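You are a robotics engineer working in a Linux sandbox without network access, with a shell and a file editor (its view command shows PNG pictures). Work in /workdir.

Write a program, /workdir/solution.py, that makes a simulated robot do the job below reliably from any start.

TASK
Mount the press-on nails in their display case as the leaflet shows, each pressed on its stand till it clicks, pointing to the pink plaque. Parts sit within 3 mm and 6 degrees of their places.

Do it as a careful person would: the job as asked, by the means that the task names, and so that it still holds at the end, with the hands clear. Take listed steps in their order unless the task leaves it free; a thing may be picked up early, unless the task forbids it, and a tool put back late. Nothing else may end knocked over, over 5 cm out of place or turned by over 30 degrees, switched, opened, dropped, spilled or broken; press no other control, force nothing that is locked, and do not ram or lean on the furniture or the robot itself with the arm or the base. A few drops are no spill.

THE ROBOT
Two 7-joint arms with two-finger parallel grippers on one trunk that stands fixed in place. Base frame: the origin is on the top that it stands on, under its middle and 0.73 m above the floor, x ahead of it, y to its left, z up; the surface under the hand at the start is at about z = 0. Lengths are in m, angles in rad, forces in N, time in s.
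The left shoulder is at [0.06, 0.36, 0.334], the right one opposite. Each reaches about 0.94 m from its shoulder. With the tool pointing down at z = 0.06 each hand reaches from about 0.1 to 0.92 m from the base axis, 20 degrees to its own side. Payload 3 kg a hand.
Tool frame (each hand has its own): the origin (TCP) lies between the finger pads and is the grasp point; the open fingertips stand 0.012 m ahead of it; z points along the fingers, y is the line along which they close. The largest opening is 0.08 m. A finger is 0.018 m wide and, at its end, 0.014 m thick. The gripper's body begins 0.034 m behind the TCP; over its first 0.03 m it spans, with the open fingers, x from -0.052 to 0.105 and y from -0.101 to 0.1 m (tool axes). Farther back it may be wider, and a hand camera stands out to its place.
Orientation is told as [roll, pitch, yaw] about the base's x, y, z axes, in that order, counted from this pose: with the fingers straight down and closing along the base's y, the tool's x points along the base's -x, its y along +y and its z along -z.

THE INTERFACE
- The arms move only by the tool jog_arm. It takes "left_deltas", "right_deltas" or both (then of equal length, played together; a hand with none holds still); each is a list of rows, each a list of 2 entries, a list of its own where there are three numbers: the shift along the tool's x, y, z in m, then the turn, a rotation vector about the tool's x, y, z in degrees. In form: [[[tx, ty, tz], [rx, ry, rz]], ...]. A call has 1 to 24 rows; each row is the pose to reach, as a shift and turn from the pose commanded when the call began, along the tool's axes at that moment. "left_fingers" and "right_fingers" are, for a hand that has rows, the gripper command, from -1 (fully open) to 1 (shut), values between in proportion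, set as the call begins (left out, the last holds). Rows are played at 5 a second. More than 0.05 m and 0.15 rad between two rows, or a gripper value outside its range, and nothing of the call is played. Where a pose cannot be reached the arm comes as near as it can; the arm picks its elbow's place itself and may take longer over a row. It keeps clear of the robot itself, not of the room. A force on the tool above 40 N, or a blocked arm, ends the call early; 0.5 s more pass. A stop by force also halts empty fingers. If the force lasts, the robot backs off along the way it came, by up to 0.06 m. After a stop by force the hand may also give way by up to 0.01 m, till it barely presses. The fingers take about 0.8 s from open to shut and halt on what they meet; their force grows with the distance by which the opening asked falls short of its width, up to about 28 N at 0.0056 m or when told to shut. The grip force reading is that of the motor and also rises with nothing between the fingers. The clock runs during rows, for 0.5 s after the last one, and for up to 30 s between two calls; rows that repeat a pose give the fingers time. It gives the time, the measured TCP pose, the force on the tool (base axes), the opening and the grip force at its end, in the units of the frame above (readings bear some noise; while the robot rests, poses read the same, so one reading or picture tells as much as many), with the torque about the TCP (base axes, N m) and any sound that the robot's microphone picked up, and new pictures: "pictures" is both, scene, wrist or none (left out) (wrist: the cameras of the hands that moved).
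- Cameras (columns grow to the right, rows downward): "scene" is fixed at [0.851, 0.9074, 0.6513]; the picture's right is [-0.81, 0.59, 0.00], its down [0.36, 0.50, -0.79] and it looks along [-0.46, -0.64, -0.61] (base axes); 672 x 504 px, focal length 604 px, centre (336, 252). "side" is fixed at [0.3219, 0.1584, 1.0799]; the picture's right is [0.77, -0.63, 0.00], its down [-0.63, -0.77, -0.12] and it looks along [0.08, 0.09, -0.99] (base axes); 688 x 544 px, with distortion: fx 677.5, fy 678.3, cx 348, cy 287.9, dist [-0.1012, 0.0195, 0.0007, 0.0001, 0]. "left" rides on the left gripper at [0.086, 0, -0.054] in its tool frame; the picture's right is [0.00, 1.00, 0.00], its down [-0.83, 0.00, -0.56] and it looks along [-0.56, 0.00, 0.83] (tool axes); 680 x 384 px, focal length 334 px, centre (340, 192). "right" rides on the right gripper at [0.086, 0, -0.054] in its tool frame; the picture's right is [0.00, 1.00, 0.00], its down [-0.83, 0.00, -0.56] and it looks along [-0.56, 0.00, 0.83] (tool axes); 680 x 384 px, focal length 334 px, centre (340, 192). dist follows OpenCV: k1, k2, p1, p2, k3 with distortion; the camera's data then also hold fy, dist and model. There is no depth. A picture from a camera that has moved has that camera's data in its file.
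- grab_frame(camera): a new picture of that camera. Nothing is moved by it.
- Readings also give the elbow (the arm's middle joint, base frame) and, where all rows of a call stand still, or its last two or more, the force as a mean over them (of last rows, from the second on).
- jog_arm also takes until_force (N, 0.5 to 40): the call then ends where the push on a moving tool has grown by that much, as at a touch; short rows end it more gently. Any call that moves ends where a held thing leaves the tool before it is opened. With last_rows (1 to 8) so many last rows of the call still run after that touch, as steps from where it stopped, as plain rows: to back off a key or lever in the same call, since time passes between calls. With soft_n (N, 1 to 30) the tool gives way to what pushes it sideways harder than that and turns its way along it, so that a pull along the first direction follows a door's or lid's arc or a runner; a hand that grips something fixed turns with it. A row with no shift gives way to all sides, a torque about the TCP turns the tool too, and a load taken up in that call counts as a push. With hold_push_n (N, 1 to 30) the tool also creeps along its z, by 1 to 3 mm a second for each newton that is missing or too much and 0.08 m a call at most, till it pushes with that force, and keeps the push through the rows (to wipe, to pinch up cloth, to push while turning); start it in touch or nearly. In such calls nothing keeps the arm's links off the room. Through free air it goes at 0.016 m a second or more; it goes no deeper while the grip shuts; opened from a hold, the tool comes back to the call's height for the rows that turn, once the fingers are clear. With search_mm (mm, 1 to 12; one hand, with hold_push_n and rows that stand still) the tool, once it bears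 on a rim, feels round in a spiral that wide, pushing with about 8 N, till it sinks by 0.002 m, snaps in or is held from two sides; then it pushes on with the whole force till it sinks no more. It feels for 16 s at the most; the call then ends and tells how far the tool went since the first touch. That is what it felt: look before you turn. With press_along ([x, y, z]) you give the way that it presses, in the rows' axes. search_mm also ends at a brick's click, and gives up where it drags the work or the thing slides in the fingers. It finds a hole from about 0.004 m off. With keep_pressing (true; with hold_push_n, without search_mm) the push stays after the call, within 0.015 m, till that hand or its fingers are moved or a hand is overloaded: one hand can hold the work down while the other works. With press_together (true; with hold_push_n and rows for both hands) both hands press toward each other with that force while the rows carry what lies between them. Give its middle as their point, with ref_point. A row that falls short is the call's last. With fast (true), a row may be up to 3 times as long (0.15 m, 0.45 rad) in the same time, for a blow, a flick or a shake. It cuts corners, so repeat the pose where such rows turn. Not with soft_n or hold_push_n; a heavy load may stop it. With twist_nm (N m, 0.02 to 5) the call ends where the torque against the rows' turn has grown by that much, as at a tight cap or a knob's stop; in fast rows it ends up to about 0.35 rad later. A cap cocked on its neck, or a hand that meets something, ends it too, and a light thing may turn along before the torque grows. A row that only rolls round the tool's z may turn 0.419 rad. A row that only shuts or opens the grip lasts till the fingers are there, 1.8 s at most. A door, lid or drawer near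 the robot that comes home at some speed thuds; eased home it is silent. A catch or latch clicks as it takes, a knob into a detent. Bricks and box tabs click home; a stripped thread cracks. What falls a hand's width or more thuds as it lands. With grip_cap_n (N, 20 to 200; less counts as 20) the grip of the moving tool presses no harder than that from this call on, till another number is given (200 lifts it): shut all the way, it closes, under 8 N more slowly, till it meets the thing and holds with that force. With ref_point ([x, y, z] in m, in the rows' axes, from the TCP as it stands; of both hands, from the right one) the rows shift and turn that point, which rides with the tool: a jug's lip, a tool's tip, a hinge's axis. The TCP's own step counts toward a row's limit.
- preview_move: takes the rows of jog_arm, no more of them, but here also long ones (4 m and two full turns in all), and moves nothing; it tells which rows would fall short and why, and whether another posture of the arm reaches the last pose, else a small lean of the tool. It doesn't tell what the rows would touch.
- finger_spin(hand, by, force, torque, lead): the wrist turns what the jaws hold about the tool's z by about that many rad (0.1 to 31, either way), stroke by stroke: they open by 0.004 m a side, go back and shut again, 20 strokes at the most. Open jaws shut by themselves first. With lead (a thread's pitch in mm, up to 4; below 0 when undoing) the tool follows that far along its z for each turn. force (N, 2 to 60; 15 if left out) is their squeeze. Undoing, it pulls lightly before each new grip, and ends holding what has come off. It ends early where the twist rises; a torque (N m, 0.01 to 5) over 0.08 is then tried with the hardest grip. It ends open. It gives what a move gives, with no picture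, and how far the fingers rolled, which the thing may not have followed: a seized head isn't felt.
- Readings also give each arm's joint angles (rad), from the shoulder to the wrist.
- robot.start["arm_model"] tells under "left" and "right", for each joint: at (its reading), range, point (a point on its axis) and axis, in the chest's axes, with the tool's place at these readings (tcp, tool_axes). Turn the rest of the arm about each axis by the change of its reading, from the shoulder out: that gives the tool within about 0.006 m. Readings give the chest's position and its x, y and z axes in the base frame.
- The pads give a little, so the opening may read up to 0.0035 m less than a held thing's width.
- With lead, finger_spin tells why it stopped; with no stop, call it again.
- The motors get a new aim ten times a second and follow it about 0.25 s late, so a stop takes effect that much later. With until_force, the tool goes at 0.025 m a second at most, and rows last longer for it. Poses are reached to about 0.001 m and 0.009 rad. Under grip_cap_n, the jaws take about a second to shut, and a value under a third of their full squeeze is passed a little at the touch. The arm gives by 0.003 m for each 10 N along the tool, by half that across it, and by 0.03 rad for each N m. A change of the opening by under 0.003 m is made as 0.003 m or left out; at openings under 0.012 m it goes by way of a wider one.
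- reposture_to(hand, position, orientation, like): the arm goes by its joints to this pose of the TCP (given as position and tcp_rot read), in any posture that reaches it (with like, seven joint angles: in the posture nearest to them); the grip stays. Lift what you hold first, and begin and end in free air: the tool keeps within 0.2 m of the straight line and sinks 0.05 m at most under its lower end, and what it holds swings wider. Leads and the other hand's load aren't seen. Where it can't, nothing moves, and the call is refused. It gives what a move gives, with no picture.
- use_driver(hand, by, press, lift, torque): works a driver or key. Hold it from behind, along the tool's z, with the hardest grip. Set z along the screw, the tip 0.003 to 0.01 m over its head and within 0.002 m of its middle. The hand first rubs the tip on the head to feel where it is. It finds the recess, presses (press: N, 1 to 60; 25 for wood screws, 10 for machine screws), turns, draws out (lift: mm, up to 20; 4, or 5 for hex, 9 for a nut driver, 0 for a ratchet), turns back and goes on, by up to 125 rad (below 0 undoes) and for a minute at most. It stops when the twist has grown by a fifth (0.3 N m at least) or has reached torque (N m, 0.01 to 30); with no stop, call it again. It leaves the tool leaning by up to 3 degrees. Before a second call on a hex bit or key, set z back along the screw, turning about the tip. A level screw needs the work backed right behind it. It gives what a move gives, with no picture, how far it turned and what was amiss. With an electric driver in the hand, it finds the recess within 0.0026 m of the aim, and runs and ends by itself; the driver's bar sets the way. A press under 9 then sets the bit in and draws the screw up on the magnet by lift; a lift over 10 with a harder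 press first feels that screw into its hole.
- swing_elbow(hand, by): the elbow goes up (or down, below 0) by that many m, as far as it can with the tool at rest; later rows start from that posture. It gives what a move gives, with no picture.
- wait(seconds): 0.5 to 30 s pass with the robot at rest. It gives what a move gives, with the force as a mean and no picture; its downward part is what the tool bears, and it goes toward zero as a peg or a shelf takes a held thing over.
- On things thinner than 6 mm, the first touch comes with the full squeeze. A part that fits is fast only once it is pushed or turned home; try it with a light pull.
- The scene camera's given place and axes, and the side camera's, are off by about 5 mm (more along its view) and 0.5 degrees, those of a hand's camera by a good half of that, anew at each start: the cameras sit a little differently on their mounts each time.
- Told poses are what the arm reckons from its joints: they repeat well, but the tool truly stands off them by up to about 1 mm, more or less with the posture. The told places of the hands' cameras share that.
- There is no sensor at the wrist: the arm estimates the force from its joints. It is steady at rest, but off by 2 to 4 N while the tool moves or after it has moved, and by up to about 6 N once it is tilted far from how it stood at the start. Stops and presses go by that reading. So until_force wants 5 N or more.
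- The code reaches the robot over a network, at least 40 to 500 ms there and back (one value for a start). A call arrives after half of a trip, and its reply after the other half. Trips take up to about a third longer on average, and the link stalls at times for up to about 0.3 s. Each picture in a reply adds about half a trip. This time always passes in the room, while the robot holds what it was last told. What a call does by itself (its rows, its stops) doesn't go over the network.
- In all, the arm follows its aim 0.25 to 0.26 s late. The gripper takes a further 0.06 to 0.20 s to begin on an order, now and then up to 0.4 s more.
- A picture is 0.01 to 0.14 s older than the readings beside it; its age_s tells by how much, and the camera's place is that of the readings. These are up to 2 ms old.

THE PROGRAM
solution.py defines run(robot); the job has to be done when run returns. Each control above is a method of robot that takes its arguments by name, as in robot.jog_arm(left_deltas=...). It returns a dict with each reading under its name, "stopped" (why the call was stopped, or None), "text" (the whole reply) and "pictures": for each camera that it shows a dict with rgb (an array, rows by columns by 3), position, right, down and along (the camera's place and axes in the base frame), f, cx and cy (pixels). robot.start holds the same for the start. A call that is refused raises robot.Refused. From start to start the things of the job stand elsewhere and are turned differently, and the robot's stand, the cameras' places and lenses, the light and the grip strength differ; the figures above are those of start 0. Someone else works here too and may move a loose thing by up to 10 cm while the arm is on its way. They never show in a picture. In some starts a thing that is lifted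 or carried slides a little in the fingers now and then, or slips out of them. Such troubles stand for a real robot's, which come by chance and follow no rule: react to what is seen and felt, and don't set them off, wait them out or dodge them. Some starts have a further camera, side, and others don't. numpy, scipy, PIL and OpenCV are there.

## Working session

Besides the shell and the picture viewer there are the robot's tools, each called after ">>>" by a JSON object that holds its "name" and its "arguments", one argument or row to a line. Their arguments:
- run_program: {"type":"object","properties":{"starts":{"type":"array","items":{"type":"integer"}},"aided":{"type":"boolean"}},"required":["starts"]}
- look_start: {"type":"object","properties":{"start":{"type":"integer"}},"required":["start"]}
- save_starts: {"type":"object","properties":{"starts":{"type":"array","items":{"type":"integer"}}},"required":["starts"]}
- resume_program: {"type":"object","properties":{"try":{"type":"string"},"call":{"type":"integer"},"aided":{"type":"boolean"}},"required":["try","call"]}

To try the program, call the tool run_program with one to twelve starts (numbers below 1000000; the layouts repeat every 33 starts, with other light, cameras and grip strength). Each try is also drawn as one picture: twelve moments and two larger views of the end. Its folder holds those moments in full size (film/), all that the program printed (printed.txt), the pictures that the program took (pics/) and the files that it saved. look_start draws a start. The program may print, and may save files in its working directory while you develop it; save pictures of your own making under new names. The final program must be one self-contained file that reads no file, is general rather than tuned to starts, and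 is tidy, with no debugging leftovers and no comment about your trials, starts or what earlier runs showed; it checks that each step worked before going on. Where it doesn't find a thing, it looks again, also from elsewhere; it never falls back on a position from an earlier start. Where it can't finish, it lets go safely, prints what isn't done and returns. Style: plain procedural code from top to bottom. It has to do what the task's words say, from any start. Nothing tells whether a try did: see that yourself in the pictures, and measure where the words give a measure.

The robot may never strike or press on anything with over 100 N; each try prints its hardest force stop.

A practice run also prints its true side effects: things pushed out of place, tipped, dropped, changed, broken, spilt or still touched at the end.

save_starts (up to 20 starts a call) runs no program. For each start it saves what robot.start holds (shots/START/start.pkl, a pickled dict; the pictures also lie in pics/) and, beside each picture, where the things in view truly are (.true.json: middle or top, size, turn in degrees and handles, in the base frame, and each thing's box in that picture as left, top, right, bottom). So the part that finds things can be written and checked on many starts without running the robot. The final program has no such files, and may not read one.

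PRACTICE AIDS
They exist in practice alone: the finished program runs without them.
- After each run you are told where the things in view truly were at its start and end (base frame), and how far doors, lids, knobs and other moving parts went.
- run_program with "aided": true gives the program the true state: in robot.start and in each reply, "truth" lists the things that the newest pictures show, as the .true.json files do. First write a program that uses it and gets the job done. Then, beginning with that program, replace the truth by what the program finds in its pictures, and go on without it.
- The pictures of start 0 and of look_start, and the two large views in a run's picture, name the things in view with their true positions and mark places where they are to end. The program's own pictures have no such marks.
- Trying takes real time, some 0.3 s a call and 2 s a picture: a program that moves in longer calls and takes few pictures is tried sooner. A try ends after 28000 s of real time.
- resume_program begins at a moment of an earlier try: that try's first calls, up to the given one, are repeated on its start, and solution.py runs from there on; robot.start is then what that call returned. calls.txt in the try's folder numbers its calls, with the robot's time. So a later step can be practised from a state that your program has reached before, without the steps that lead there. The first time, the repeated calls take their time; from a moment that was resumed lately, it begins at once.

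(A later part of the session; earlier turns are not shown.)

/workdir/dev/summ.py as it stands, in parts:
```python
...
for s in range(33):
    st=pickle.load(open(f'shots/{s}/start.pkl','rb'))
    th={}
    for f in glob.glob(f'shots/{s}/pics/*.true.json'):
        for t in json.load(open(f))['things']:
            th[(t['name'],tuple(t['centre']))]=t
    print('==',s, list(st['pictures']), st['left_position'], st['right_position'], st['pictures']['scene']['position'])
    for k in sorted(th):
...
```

View /workdir/dev/m0.png

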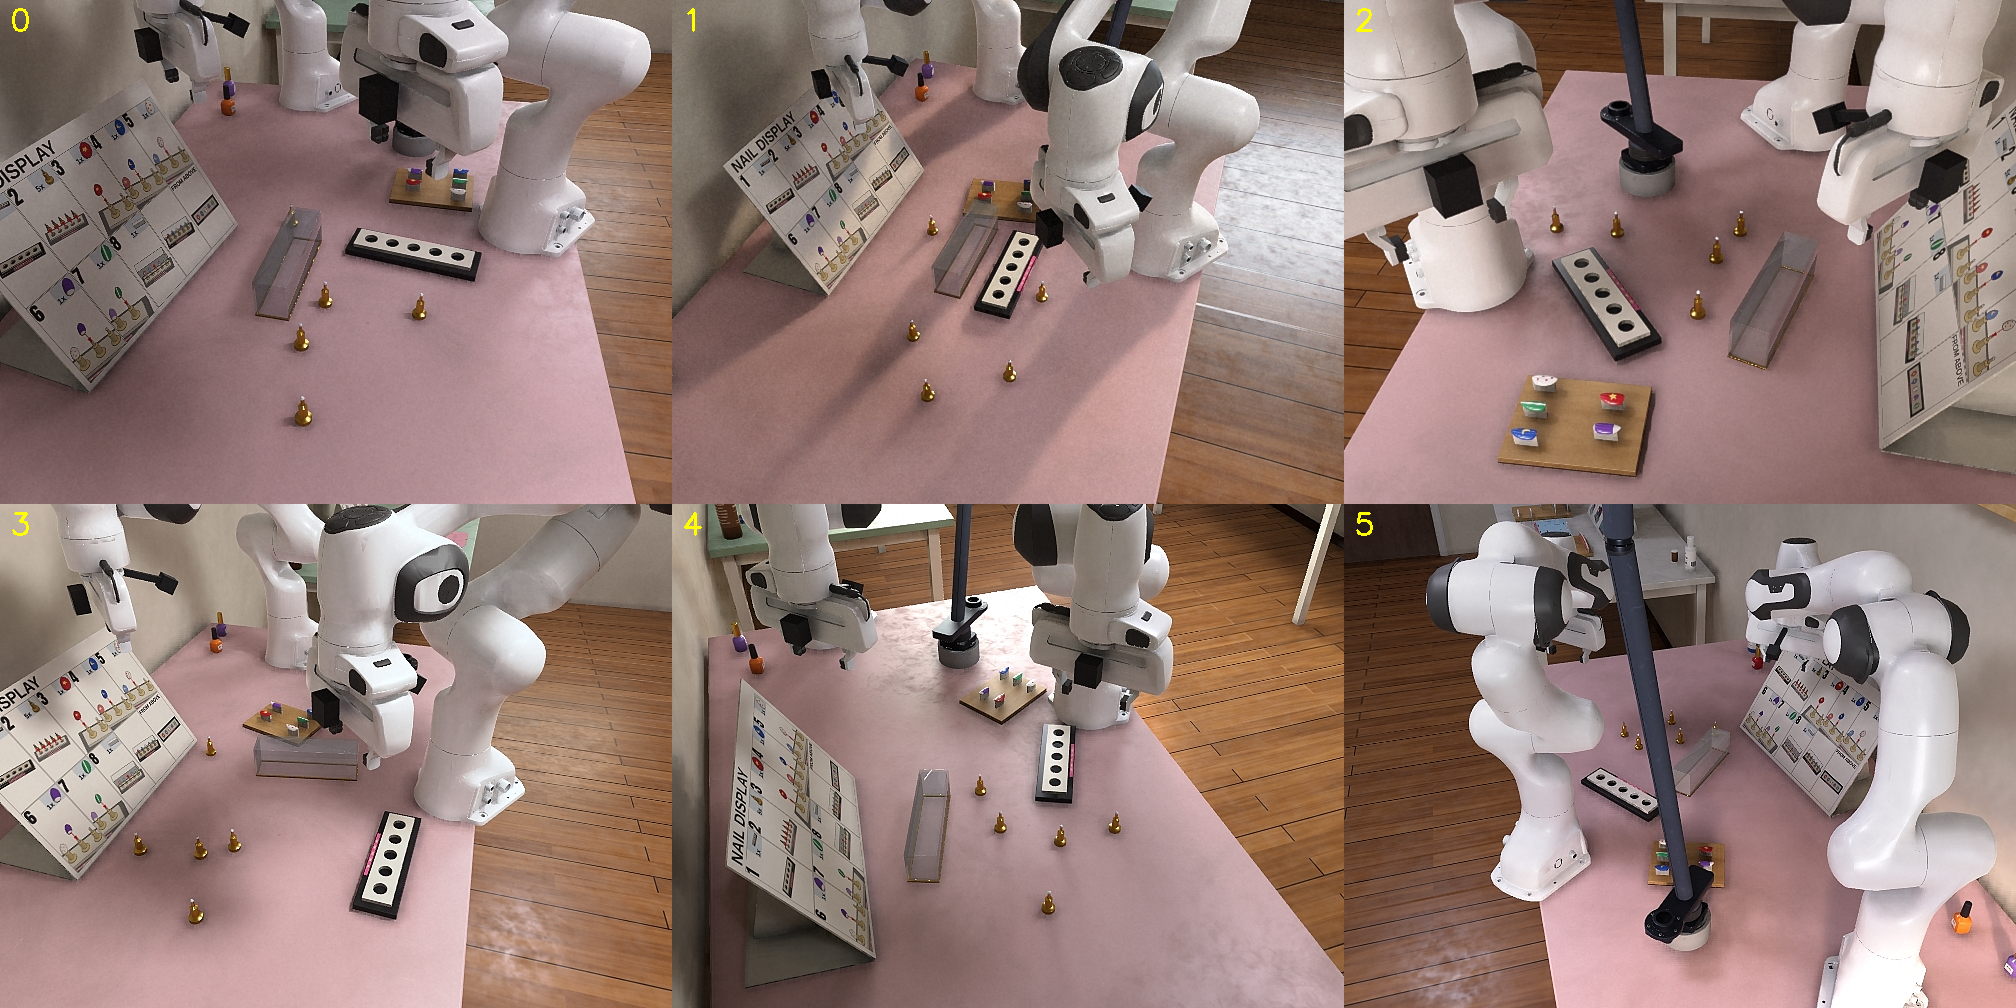

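View /workdir/dev/m6.png

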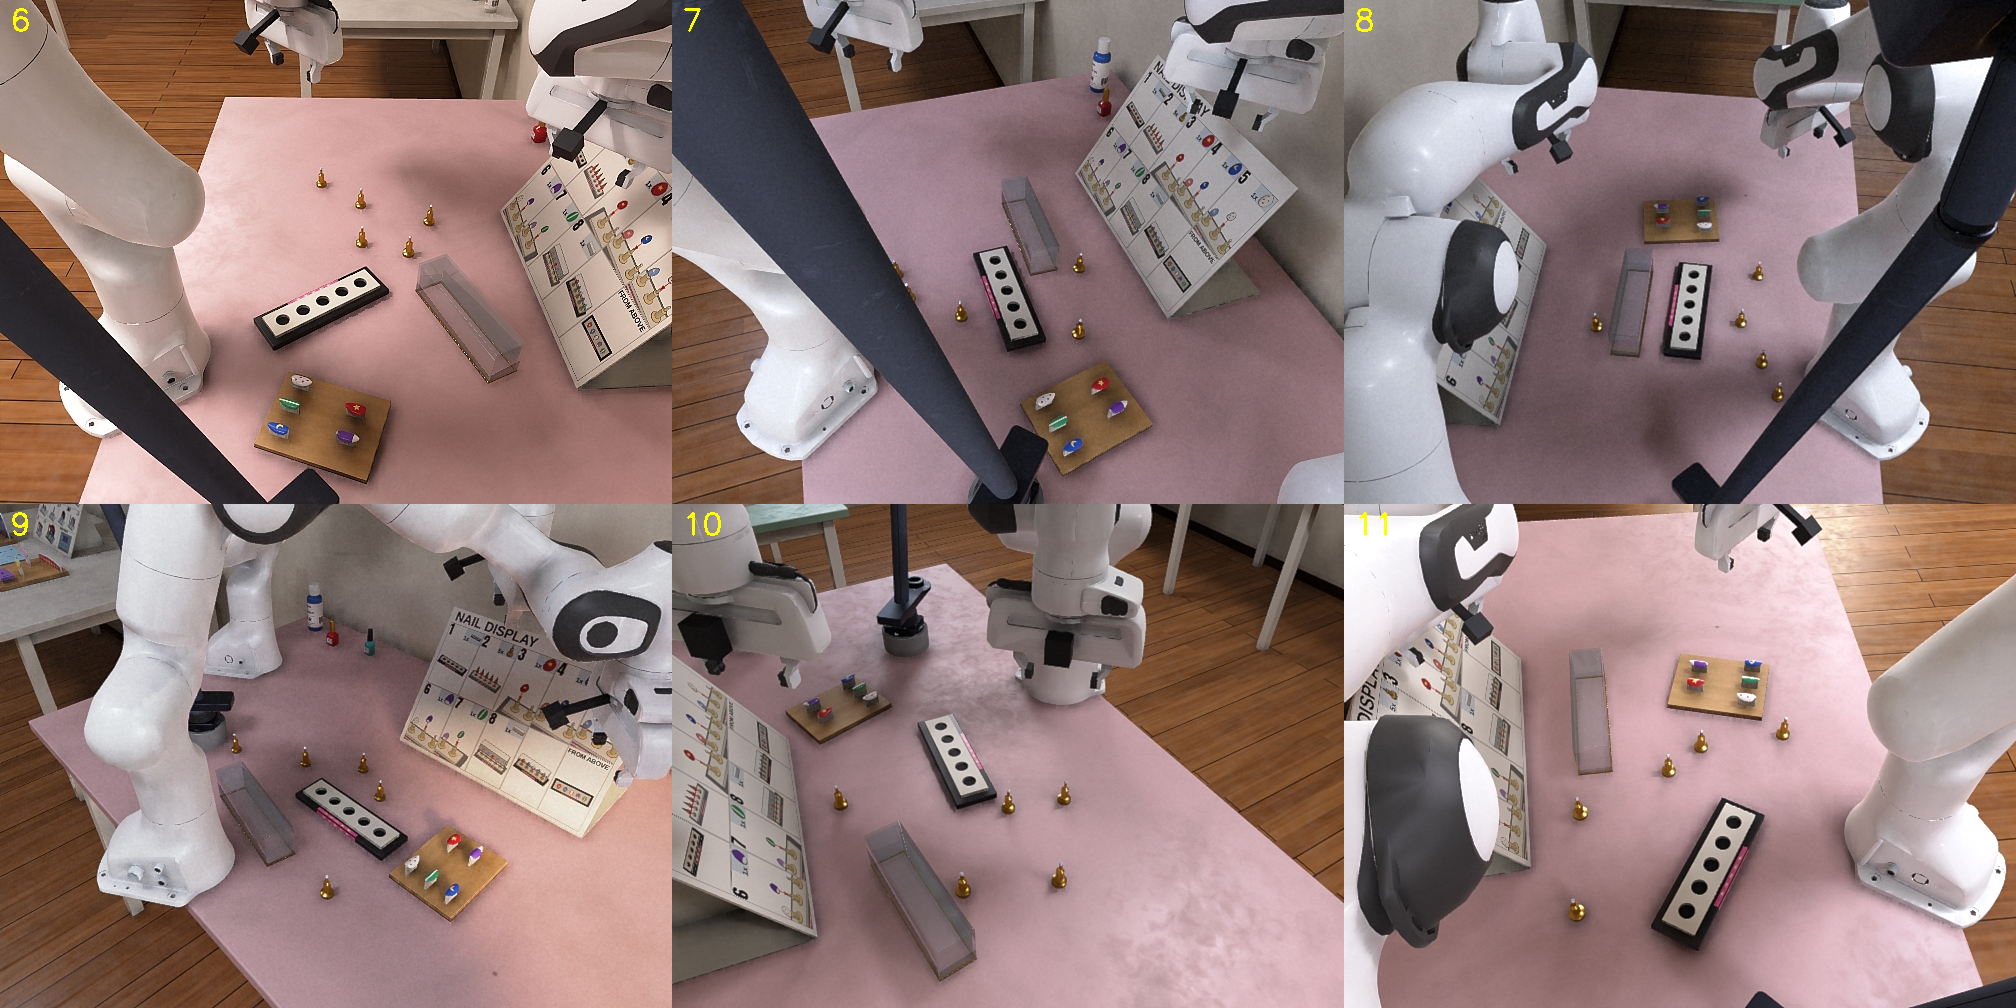

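```bash
cd /workdir; cat > dev/lay.py <<'E'
import pickle, json, glob, numpy as np, cv2
def truth(s):
    th={}
    for f in glob.glob(f'shots/{s}/pics/*.true.json'):
        for t in json.load(open(f))['things']:
            th[(t['name'],tuple(t['centre']))]=t
    return list(th.values())
if __name__=='__main__':
  ims=[]
  for s in range(33):
    st=pickle.load(open(f'shots/{s}/start.pkl','rb'))
    S=230
    im=np.full((330,250,3),255,np.uint8)
    P=lambda x,y:(int((x+0.12)*S),int(165-y*S))
    for y in(.36,-.36): cv2.circle(im,P(.06,y),int(.09*S),(150,150,150),1)
    cv2.circle(im,P(0,0),3,(0,0,0),-1)
    T=truth(s)
    for t in T:
        c=t['centre'];sz=t['size'];a=np.radians(t['yaw'])
        R=np.array([[np.cos(a),-np.sin(a)],[np.sin(a),np.cos(a)]])
        pts=np.array([P(*(np.array(c[:2])+R@np.array([i*sz[0]/2,j*sz[1]/2]))) for i,j in((1,1),(1,-1),(-1,-1),(-1,1))])
        col={'nail stand':(0,150,220),'clear cover':(200,150,0),'nail display base':(0,0,0),'leaflet':(0,160,0)}.get(t['name'],(200,0,200))
        cv2.polylines(im,[pts],True,col,1)
        if t['name']=='nail display base': cv2.circle(im,P(*(np.array(c[:2])+R@np.array([0,-.035]))),2,(200,0,200),-1)
    for h in('left','right'): cv2.drawMarker(im,P(*st[h+'_position'][:2]),(0,0,255),0,6)
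    cv2.putText(im,f"{s} {'side' if 'side' in st['pictures'] else ''}",(5,15),0,.5,(0,0,0))
    cv2.rectangle(im,(0,0),(249,329),(0,0,0))
    ims.append(im)
    print(s,sorted(set(t['name'] for t in T)-{'nail stand','clear cover','nail display base','leaflet','red nail tip','blue nail tip','green nail tip','white nail tip','purple nail tip'}),len(T), {k:p['rgb'].shape for k,p in st['pictures'].items()}, st['pictures']['left']['f'], st['chest position'], st['left_tcp_rot'],st['right_tcp_rot'])
  while len(ims)%8: ims.append(ims[0]*0)
  cv2.imwrite('dev/lay.png',np.vstack([np.hstack(ims[i:i+8]) for i in range(0,len(ims),8)]))
E
python3 dev/lay.py
```

```text
0 [] 13 {'scene': (504, 672, 3), 'right': (384, 680, 3), 'left': (384, 680, 3), 'side': (544, 688, 3)} 333.5 [-0.0001, 0.0001, 0.3341] [0.0, 0.001, -0.002] [0.0, 0.0, 0.0]
1 ['nail drying block'] 14 {'scene': (504, 672, 3), 'right': (384, 680, 3), 'left': (384, 680, 3), 'side': (544, 688, 3)} 333.5 [-0.0001, 0.0001, 0.3339] [0.0, 0.0, 0.0] [0.0, 0.0, 0.0]
2 ['nail drying block'] 14 {'scene': (504, 672, 3), 'right': (384, 680, 3), 'left': (384, 680, 3), 'side': (544, 688, 3)} 333.5 [-0.0001, -0.0001, 0.3341] [-0.002, 0.0, 0.0] [0.0, 0.0, 0.0]
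3 [] 13 {'scene': (504, 672, 3), 'right': (384, 680, 3), 'left': (384, 680, 3), 'side': (544, 688, 3)} 333.5 [0.0001, 0.0001, 0.334] [0.0, 0.0, 0.0] [0.002, 0.001, 0.0]
4 [] 13 {'scene': (504, 672, 3), 'right': (384, 680, 3), 'left': (384, 680, 3), 'side': (544, 688, 3)} 333.5 [-0.0002, 0.0, 0.334] [0.0, 0.002, 0.0] [0.0, -0.002, 0.0]
5 [] 13 {'scene': (504, 672, 3), 'right': (384, 680, 3), 'left': (384, 680, 3), 'side': (544, 688, 3)} 333.5 [0.0, -0.0001, 0.334] [0.0, 0.0, 0.0] [0.0, 0.0, 0.0]
6 [] 13 {'scene': (504, 672, 3), 'right': (384, 680, 3), 'left': (384, 680, 3), 'side': (544, 688, 3)} 333.5 [0.0, -0.0002, 0.334] [0.0, 0.002, 0.0] [0.001, 0.0, -0.002]
7 [] 13 {'scene': (504, 672, 3), 'right': (384, 680, 3), 'left': (384, 680, 3), 'side': (544, 688, 3)} 333.5 [0.0001, 0.0001, 0.3341] [0.0, 0.0, 0.0] [0.0, 0.0, -0.001]
8 ['nail drying block'] 14 {'scene': (504, 672, 3), 'right': (384, 680, 3), 'left': (384, 680, 3), 'side': (544, 688, 3)} 333.5 [0.0, -0.0, 0.3341] [0.0, 0.0, 0.0] [0.0, 0.0, 0.0]
9 ['nail drying block', 'nail polish bottle'] 15 {'scene': (504, 672, 3), 'right': (384, 680, 3), 'left': (384, 680, 3), 'side': (544, 688, 3)} 333.5 [0.0001, -0.0001, 0.334] [-0.001, 0.002, 0.0] [-0.001, 0.0, 0.005]
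10 [] 13 {'scene': (504, 672, 3), 'right': (384, 680, 3), 'left': (384, 680, 3), 'side': (544, 688, 3)} 333.5 [-0.0001, 0.0002, 0.334] [0.002, 0.002, -0.004] [0.0, 0.0, -0.002]
11 ['nail drying block'] 14 {'scene': (504, 672, 3), 'right': (384, 680, 3), 'left': (384, 680, 3), 'side': (544, 688, 3)} 333.5 [0.0002, -0.0002, 0.334] [0.0, 0.0, 0.0] [0.0, 0.003, 0.002]
12 ['nail drying block'] 14 {'scene': (504, 672, 3), 'right': (384, 680, 3), 'left': (384, 680, 3), 'side': (544, 688, 3)} 333.5 [-0.0001, 0.0001, 0.334] [0.0, 0.0, 0.0] [0.0, 0.0, 0.0]
13 [] 13 {'scene': (504, 672, 3), 'right': (384, 680, 3), 'left': (384, 680, 3), 'side': (544, 688, 3)} 333.5 [0.0002, -0.0002, 0.334] [0.0, -0.002, 0.0] [0.0, 0.0, 0.0]
14 [] 13 {'scene': (504, 672, 3), 'right': (384, 680, 3), 'left': (384, 680, 3), 'side': (544, 688, 3)} 333.5 [-0.0001, 0.0002, 0.3342] [0.0, 0.0, 0.0] [0.0, 0.0, 0.0]
15 ['nail drying block'] 14 {'scene': (504, 672, 3), 'right': (384, 680, 3), 'left': (384, 680, 3), 'side': (544, 688, 3)} 333.5 [0.0001, 0.0002, 0.334] [0.002, 0.0, 0.0] [0.0, 0.0, 0.002]
16 ['nail drying block'] 14 {'scene': (504, 672, 3), 'right': (384, 680, 3), 'left': (384, 680, 3), 'side': (544, 688, 3)} 333.5 [-0.0, -0.0, 0.3341] [0.0, 0.0, 0.001] [0.002, 0.0, -0.002]
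17 [] 13 {'scene': (504, 672, 3), 'right': (384, 680, 3), 'left': (384, 680, 3), 'side': (544, 688, 3)} 333.5 [0.0, 0.0001, 0.3338] [0.0, 0.002, 0.0] [0.0, 0.0, 0.0]
18 ['nail drying block'] 14 {'scene': (504, 672, 3), 'right': (384, 680, 3), 'left': (384, 680, 3), 'side': (544, 688, 3)} 333.5 [0.0002, -0.0, 0.3341] [-0.002, -0.002, -0.002] [0.0, 0.004, 0.004]
19 ['nail drying block'] 14 {'scene': (504, 672, 3), 'right': (384, 680, 3), 'left': (384, 680, 3), 'side': (544, 688, 3)} 333.5 [0.0, -0.0, 0.3341] [0.0, -0.002, 0.0] [0.0, 0.002, 0.0]
20 [] 13 {'scene': (504, 672, 3), 'right': (384, 680, 3), 'left': (384, 680, 3), 'side': (544, 688, 3)} 333.5 [-0.0, -0.0, 0.3341] [0.0, 0.0, 0.0] [0.002, -0.002, -0.004]
21 ['nail drying block'] 14 {'scene': (504, 672, 3), 'right': (384, 680, 3), 'left': (384, 680, 3), 'side': (544, 688, 3)} 333.5 [0.0, -0.0, 0.3339] [0.0, -0.002, 0.0] [0.0, 0.0, 0.0]
22 ['nail drying block'] 14 {'scene': (504, 672, 3), 'right': (384, 680, 3), 'left': (384, 680, 3), 'side': (544, 688, 3)} 333.5 [-0.0002, -0.0001, 0.334] [0.0, 0.0, 0.0] [0.0, 0.0, 0.004]
23 ['nail drying block'] 14 {'scene': (504, 672, 3), 'right': (384, 680, 3), 'left': (384, 680, 3), 'side': (544, 688, 3)} 333.5 [0.0001, -0.0001, 0.3339] [0.0, 0.0, 0.0] [-0.003, 0.0, 0.002]
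24 [] 13 {'scene': (504, 672, 3), 'right': (384, 680, 3), 'left': (384, 680, 3), 'side': (544, 688, 3)} 333.5 [-0.0, 0.0002, 0.3339] [0.0, 0.0, 0.0] [0.002, 0.0, 0.0]
25 ['nail drying block'] 14 {'scene': (504, 672, 3), 'right': (384, 680, 3), 'left': (384, 680, 3), 'side': (544, 688, 3)} 333.5 [0.0002, 0.0001, 0.3341] [0.0, 0.0, 0.0] [0.0, 0.0, 0.0]
26 ['nail drying block'] 14 {'scene': (504, 672, 3), 'right': (384, 680, 3), 'left': (384, 680, 3), 'side': (544, 688, 3)} 333.5 [-0.0, 0.0001, 0.3341] [-0.002, 0.0, 0.0] [0.0, 0.0, 0.0]
27 [] 13 {'scene': (504, 672, 3), 'right': (384, 680, 3), 'left': (384, 680, 3), 'side': (544, 688, 3)} 333.5 [0.0001, 0.0002, 0.334] [0.0, 0.0, 0.0] [0.0, 0.0, 0.0]
28 [] 13 {'scene': (504, 672, 3), 'right': (384, 680, 3), 'left': (384, 680, 3), 'side': (544, 688, 3)} 333.5 [0.0, 0.0001, 0.3341] [0.0, 0.0, -0.002] [0.0, 0.0, 0.002]
29 [] 13 {'scene': (504, 672, 3), 'right': (384, 680, 3), 'left': (384, 680, 3), 'side': (544, 688, 3)} 333.5 [-0.0001, -0.0001, 0.334] [0.0, 0.0, 0.005] [-0.002, 0.0, 0.002]
30 ['nail drying block'] 14 {'scene': (504, 672, 3), 'right': (384, 680, 3), 'left': (384, 680, 3), 'side': (544, 688, 3)} 333.5 [0.0001, 0.0, 0.334] [0.0, 0.0, 0.0] [0.0, 0.0, 0.002]
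31 ['nail drying block'] 14 {'scene': (504, 672, 3), 'right': (384, 680, 3), 'left': (384, 680, 3), 'side': (544, 688, 3)} 333.5 [-0.0, -0.0, 0.3339] [-0.002, -0.001, 0.002] [0.0, 0.002, 0.0]
32 [] 13 {'scene': (504, 672, 3), 'right': (384, 680, 3), 'left': (384, 680, 3), 'side': (544, 688, 3)} 333.5 [0.0002, 0.0001, 0.3342] [0.0, 0.0, 0.0] [0.0, 0.0, 0.0]
```

View /workdir/dev/lay.png

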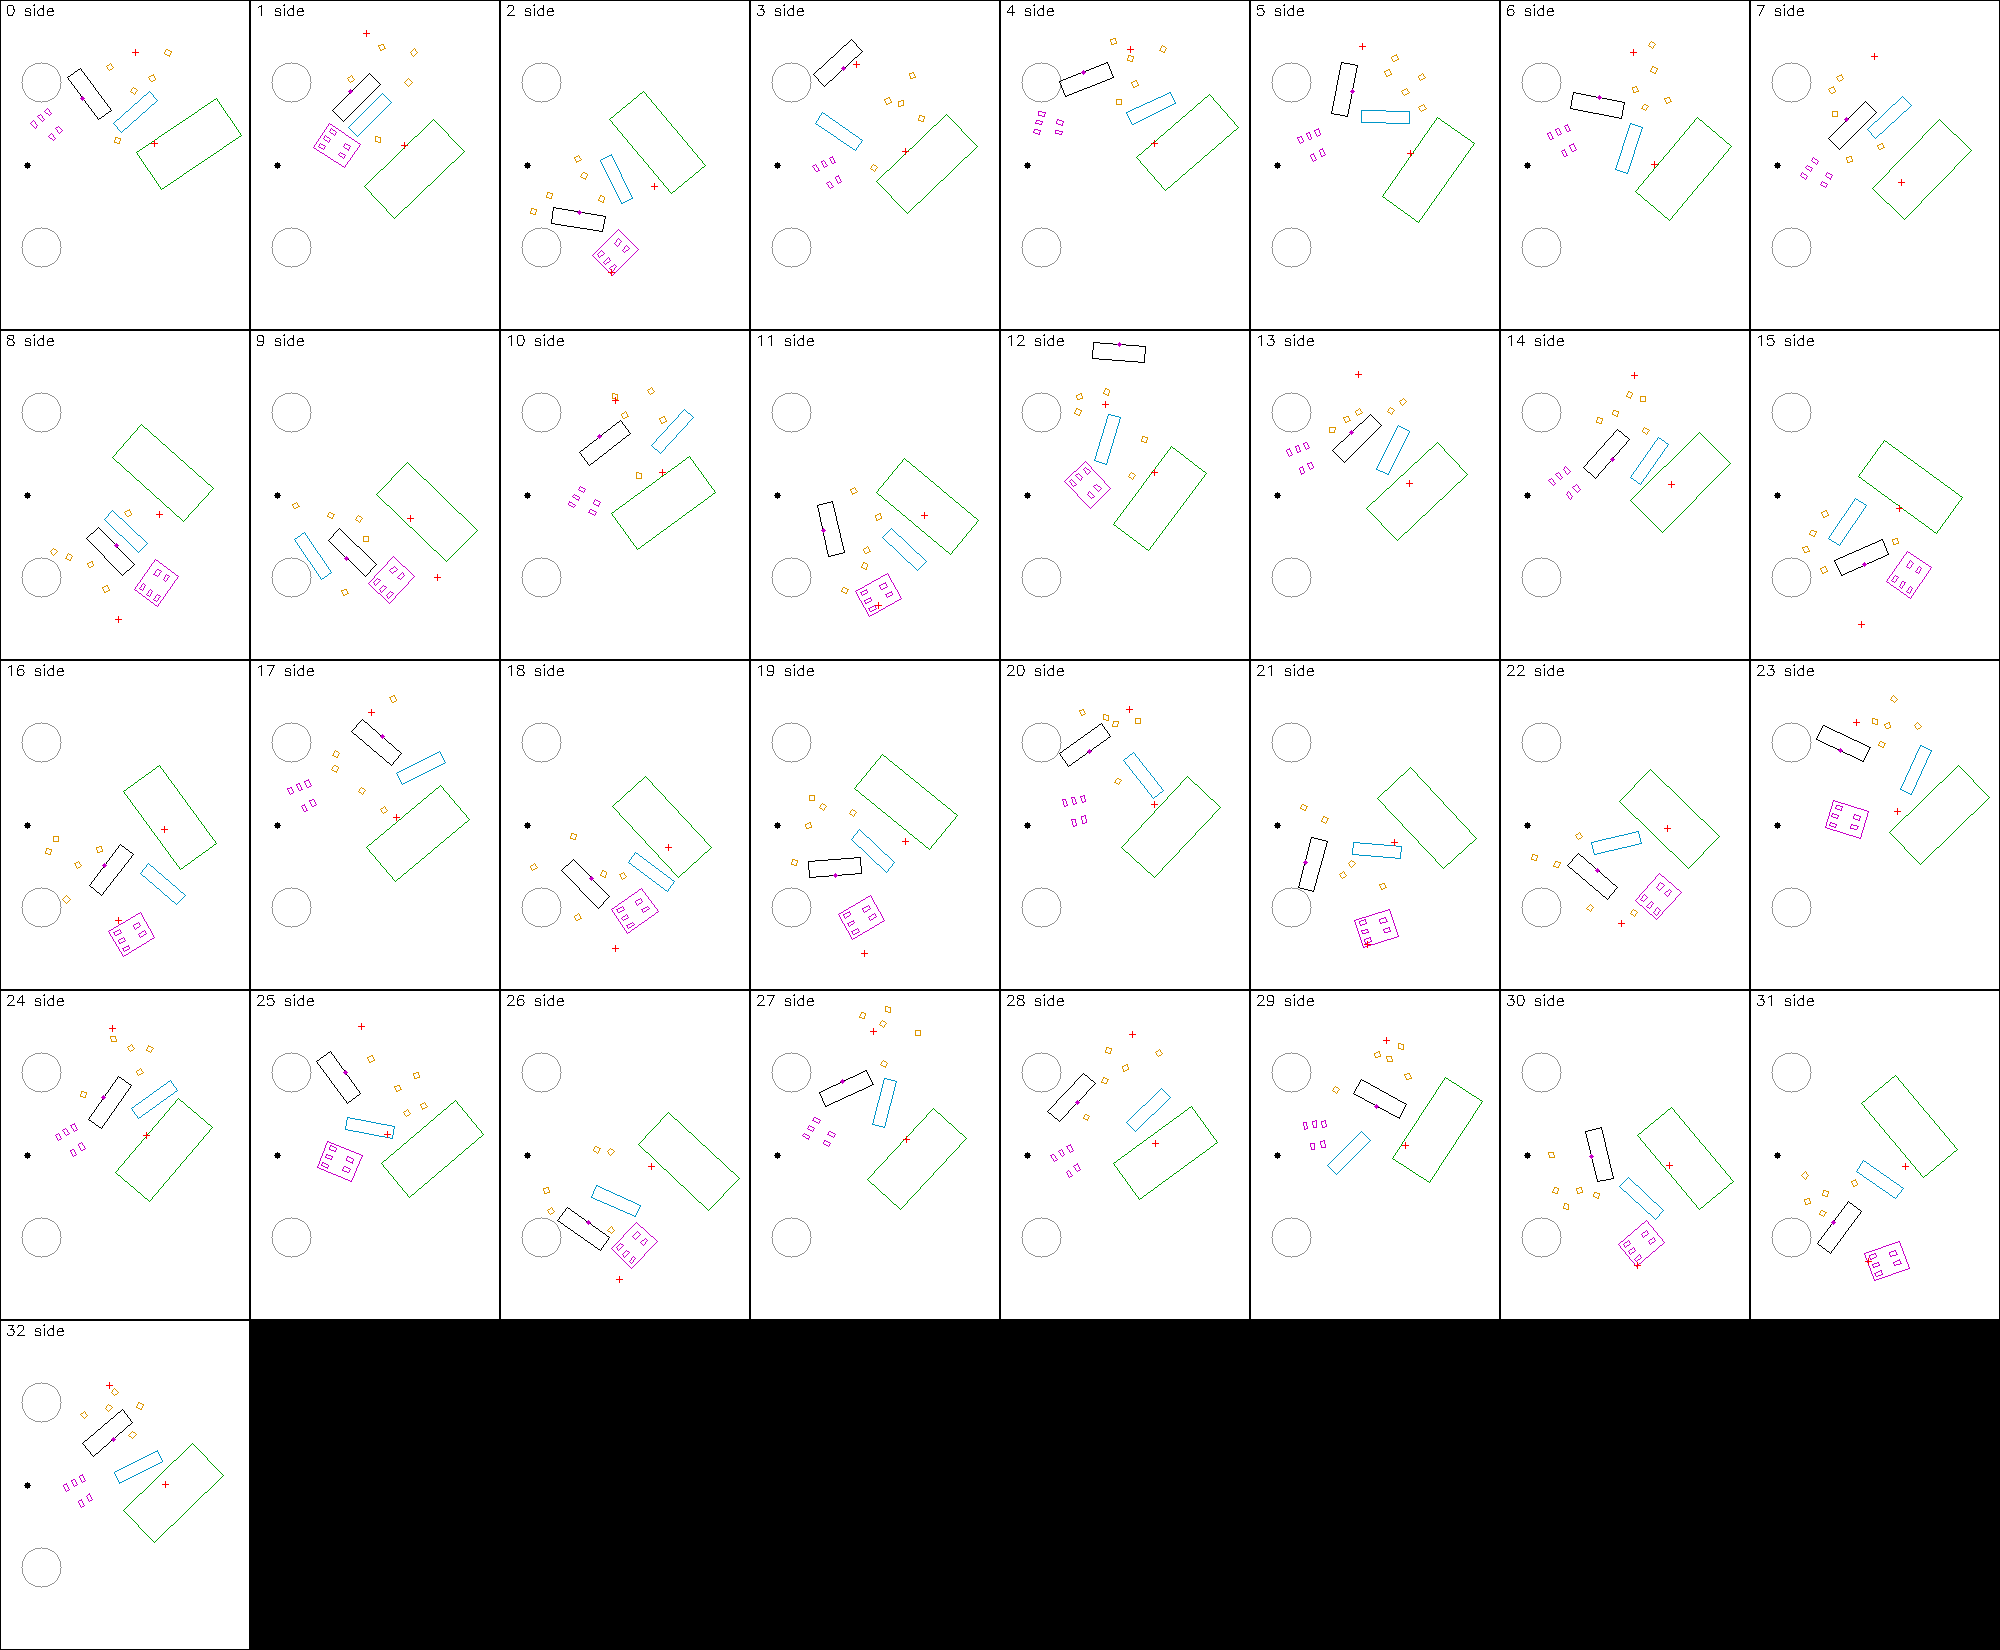

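>>> {"name": "look_start", "arguments": {
  "start": 9
}}

```text
time: 0.0
left_position: [0.5799, -0.1035, 0.3494]
left_tcp_rot: [-0.001, 0.002, 0.0]
left_wrist_force: [0.0, 0.0, 0.0]
left_torque: [0.0, 0.0, 0.0]
left_width: 0.0799
left_grasp_force: 0.0
left_joint angles: [0.632, 0.471, 0.126, 1.37, -0.058, 1.304, 0.759]
left_elbow: [0.2289, 0.2241, 0.5781]
right_position: [0.6946, -0.3598, 0.2401]
right_tcp_rot: [-0.001, 0.0, 0.005]
right_wrist_force: [0.0, 0.0, 0.0]
right_torque: [0.0, 0.0, 0.0]
right_width: 0.0799
right_grasp_force: 0.0
right_joint angles: [0.003, 0.351, -0.003, 1.84, -0.002, 0.953, -0.003]
right_elbow: [0.246, -0.36, 0.603]
chest position: [0.0001, -0.0001, 0.334]
chest axes: [[1.0, 0.0, 0.0], [0.0, 1.0, 0.0], [0.0, 0.0, 1.0]]
pictures: runs/003_start9/pics/000_scene.png, runs/003_start9/pics/000_right.png, runs/003_start9/pics/000_left.png, runs/003_start9/pics/000_side.png
```

```bash
cd /workdir; cat > dev/mont2.py <<'E'
import pickle, numpy as np, cv2
for g in range(0,33,12):
    ims=[]
    for s in range(g,min(g+12,33)):
        st=pickle.load(open(f'shots/{s}/start.pkl','rb'))
        im=cv2.resize(st['pictures']['side']['rgb'][:,:,::-1].copy(),(516,408))
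        cv2.putText(im,str(s),(10,30),0,1,(0,255,255),2)
        ims.append(im)
    while len(ims)<12: ims.append(ims[0]*0)
    cv2.imwrite(f'dev/s{g}.png',np.vstack([np.hstack(ims[i:i+4]) for i in (0,4,8)]))
E
python3 dev/mont2.py
```

```text
(no output)
```

View /workdir/dev/s12.png

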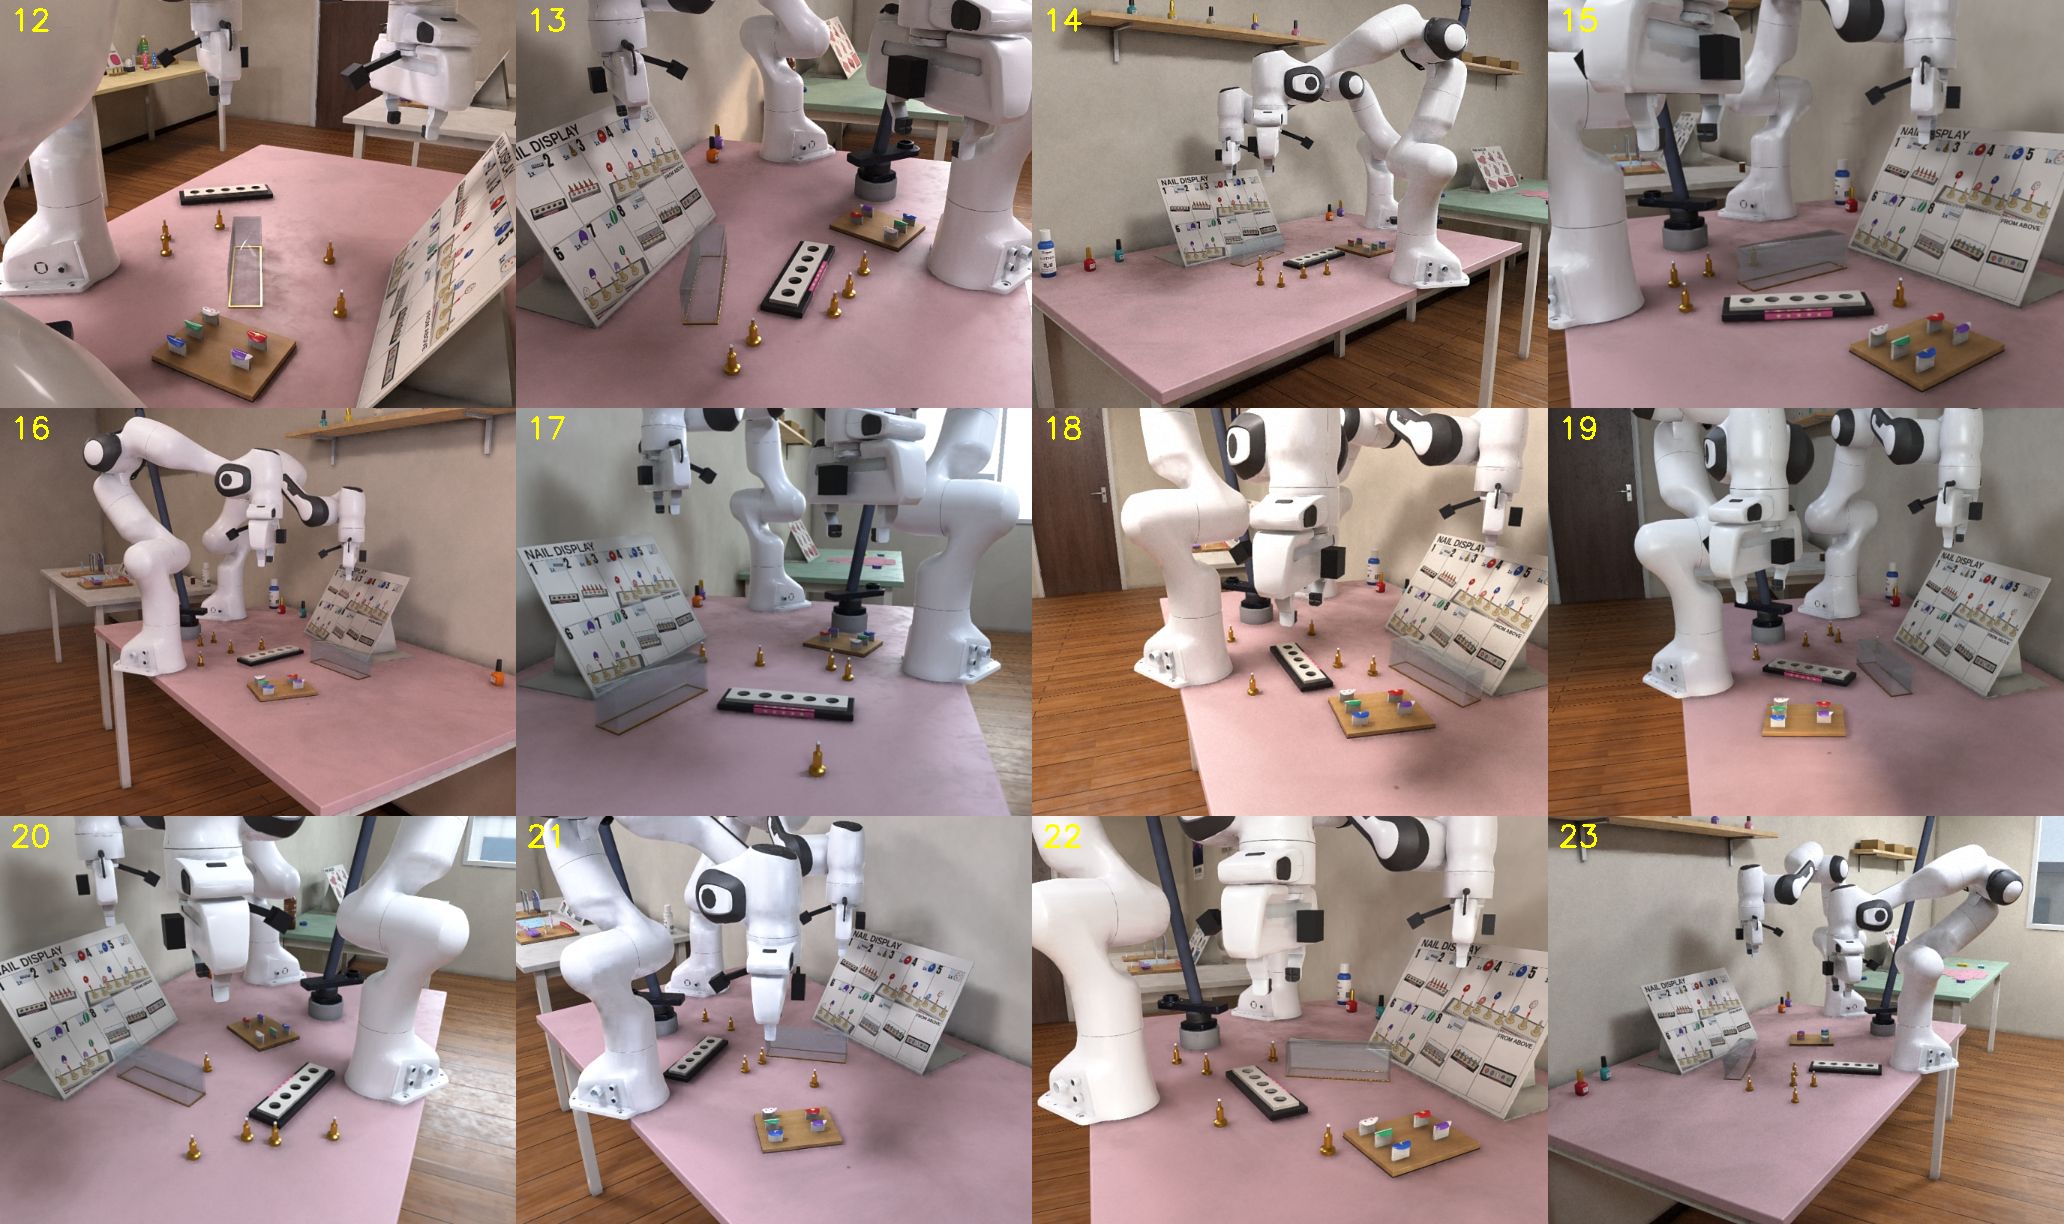

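```bash
cd /workdir; cat > dev/lib0.py <<'E'
import numpy as np, cv2, pickle, math
from scipy.spatial.transform import Rotation as Rot
R0=np.diag([-1.,1,-1])
S={}
def rot_of(rpy): return Rot.from_euler('xyz',rpy).as_matrix()@R0
def down(yaw,tilt=0.): return Rot.from_euler('z',yaw).as_matrix()@Rot.from_euler('y',-tilt).as_matrix()@R0
def pose(h): return np.array(S['r'][h+'_position']), rot_of(S['r'][h+'_tcp_rot'])
def note(r):
    S['r']={**S['r'],**r}; return r
def goto(robot,h,p,R,fingers=None,pics=None,step=0.045,hold=0,**kw):
    while True:
        p0,Rc=pose(h)
        d=Rc.T@(np.array(p)-p0); rv=Rot.from_matrix(Rc.T@R).as_rotvec()
        n=max(1,int(math.ceil(max(np.linalg.norm(d)/step,np.linalg.norm(rv)/0.14))))
        rows=[[list(map(float,d*k/n)),list(map(float,np.degrees(rv)*k/n))] for k in range(1,n+1)]
        rows+=[rows[-1]]*hold
        a={h+'_deltas':rows[:24]}
        if fingers is not None: a[h+'_fingers']=fingers
        if pics and len(rows)<=24: a['pictures']=pics
        r=note(robot.jog_arm(**a,**kw))
        if r['stopped']: print('STOPPED',r['stopped'])
        if len(rows)<=24 or r['stopped']: return r
def snap(robot,h,name):
    r=robot.grab_frame(camera=h)
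    pickle.dump(r,open(name+'.pkl','wb'))
    return r
CAM=np.array([.086,0,-.054]); ALONG=np.array([-.56,0,.8285])
def look(robot,h,target,R,dist,name,fingers=None):
    p=np.array(target)-R@(CAM+ALONG*dist)
    r=goto(robot,h,p,R,fingers=fingers)
    print(name,np.round(p,3),r[h+'_position'],r[h+'_tcp_rot'],r[h+'_joint angles'])
    return snap(robot,h,name)
E
cat dev/lib0.py > solution.py; cat >> solution.py <<'E'
def run(robot):
    S['r']=dict(robot.start)
    T={t['name']:t for t in robot.start['truth']}
    print([m for m in dir(robot) if not m.startswith('_')])
    r=goto(robot,'right',[0.5,-0.4,0.4],down(0))
    print(r['text'])
    lf=T['leaflet']; a=np.radians(lf['yaw']); ex=np.array([np.cos(a),np.sin(a),0]); ey=np.array([-np.sin(a),np.cos(a),0])
    c=np.array(lf['centre'])-ey*0.02
    R=down(a+np.pi/2,np.radians(24))
    r=look(robot,'left',c,R,0.33,'leaf')
    print(r['text'])
    up=ey*0.5+np.array([0,0,0.866])
    for i,u in enumerate((-0.13,0,0.13)):
        for j,v in enumerate((0.04,-0.06)):
            look(robot,'left',c+ex*u+up*v,R,0.16,f'leaf{i}{j}')
    look(robot,'left',c,R,0.33,'leafb')
E
```

```text
(no output)
```

>>> {"name": "run_program", "arguments": {
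  "starts": [4],
  "aided": true
}}

```text
start 4: the program ran to its end; ended at 20 s after 17 calls; force stops 1, the hardest at 53 N; side effects: none; picture: runs/004_start4/film.png
truly, at the start (base frame, m): nail display base middle [0.256, 0.371, 0.011], turned -159.0 degrees; nail stand middle [0.59, 0.503, 0.023], turned 64.0 degrees; nail stand middle [0.448, 0.463, 0.023], turned 168.0 degrees; nail stand middle [0.397, 0.274, 0.023], turned -176.0 degrees; nail stand middle [0.374, 0.538, 0.023], turned 99.0 degrees; nail stand middle [0.466, 0.353, 0.023], turned -157.0 degrees; clear cover middle [0.538, 0.247, 0.034], turned 25.0 degrees; red nail tip middle [0.141, 0.185, 0.03], turned -103.0 degrees; blue nail tip middle [0.04, 0.145, 0.03], turned -103.0 degrees; white nail tip middle [0.061, 0.222, 0.03], turned 77.0 degrees; purple nail tip middle [0.135, 0.141, 0.03], turned 77.0 degrees; green nail tip middle [0.049, 0.184, 0.031], turned -103.0 degrees; leaflet middle [0.696, 0.098, 0.133], turned -139.0 degrees
truly, at the end (base frame, m): nail display base middle [0.256, 0.371, 0.011], turned -159.0 degrees; nail stand middle [0.59, 0.503, 0.023], turned 64.0 degrees; nail stand middle [0.448, 0.463, 0.023], turned 168.0 degrees; nail stand middle [0.397, 0.274, 0.023], turned -176.0 degrees; nail stand middle [0.374, 0.538, 0.023], turned 99.0 degrees; nail stand middle [0.466, 0.353, 0.023], turned -157.0 degrees; clear cover middle [0.538, 0.247, 0.034], turned 25.0 degrees; red nail tip middle [0.141, 0.185, 0.03], turned -103.0 degrees; blue nail tip middle [0.04, 0.145, 0.03], turned -103.0 degrees; white nail tip middle [0.061, 0.222, 0.03], turned 77.0 degrees; purple nail tip middle [0.135, 0.141, 0.03], turned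 77.0 degrees; green nail tip middle [0.049, 0.184, 0.031], turned -103.0 degrees; leaflet middle [0.696, 0.098, 0.133], turned -139.0 degrees
['Refused', 'start']
STOPPED stopped in row 10 (right hand): the force on the tool passed its limit at 53 N (the readings are from after the stop); the commanded pose is now the measured one
time: 2.5
left_position: [0.4472, 0.5008, 0.3375]
left_tcp_rot: [0.0, 0.002, 0.0]
left_wrist_force: [-0.2, 0.3, -0.3]
left_torque: [-0.03, 0.17, 0.13]
left_width: 0.08
left_grasp_force: 0.0
left_joint angles: [-0.353, -0.415, 0.003, 2.487, 0.002, 1.073, -0.351]
left_elbow: [0.0111, 0.3421, 0.656]
right_position: [0.516, -0.2152, 0.3821]
right_tcp_rot: [0.0, -0.005, 0.009]
right_wrist_force: [0.9, -0.6, -0.4]
right_torque: [0.08, 0.28, 0.14]
right_width: 0.08
right_grasp_force: 0.1
right_joint angles: [0.414, -0.246, -0.098, 2.211, -0.028, 1.169, 0.321]
right_elbow: [0.0649, -0.3658, 0.661]
right joints allow a turn about the tool's z of: [1.745, -4.014]
chest position: [-0.0002, 0.0, 0.334]
chest axes: [[1.0, -0.0001, 0.0], [0.0001, 1.0, 0.0], [0.0, 0.0, 1.0]]
stops so far: 1, the hardest at 53 N
stopped in row 10 (right hand): the force on the tool passed its limit at 53 N (the readings are from after the stop); the commanded pose is now the measured one
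leaf [0.565 0.249 0.293] [0.5644, 0.2484, 0.2938] [0.002, -0.416, -0.859] [0.14, -0.161, 0.044, 2.459, 0.501, 0.569, -1.063]
taken
leaf00 [0.771 0.21  0.238] [0.7714, 0.2106, 0.238] [-0.003, -0.415, -0.852] [0.147, 0.501, 0.033, 1.712, 0.415, 0.642, -0.979]
leaf01 [0.738 0.248 0.151] [0.7391, 0.247, 0.1506] [0.002, -0.424, -0.852] [0.052, 0.545, 0.108, 1.888, 0.531, 0.44, -1.169]
leaf10 [0.673 0.125 0.238] [0.6721, 0.1251, 0.2383] [0.0, -0.423, -0.855] [0.267, 0.295, 0.093, 2.051, 0.403, 0.456, -0.838]
leaf11 [0.64  0.162 0.151] [0.64, 0.1623, 0.1511] [0.0, -0.417, -0.859] [0.157, 0.37, 0.194, 2.199, 0.579, 0.257, -1.075]
leaf20 [0.575 0.039 0.238] [0.5747, 0.0399, 0.2381] [0.002, -0.416, -0.853] [0.447, 0.164, 0.117, 2.26, 0.304, 0.333, -0.565]
leaf21 [0.542 0.077 0.151] [0.542, 0.077, 0.1518] [0.0, -0.419, -0.857] [0.307, 0.258, 0.276, 2.412, 0.569, 0.093, -0.853]
leafb [0.565 0.249 0.293] [0.5663, 0.2481, 0.2927] [-0.003, -0.424, -0.855] [0.045, -0.155, 0.138, 2.452, 0.543, 0.572, -1.093]
```

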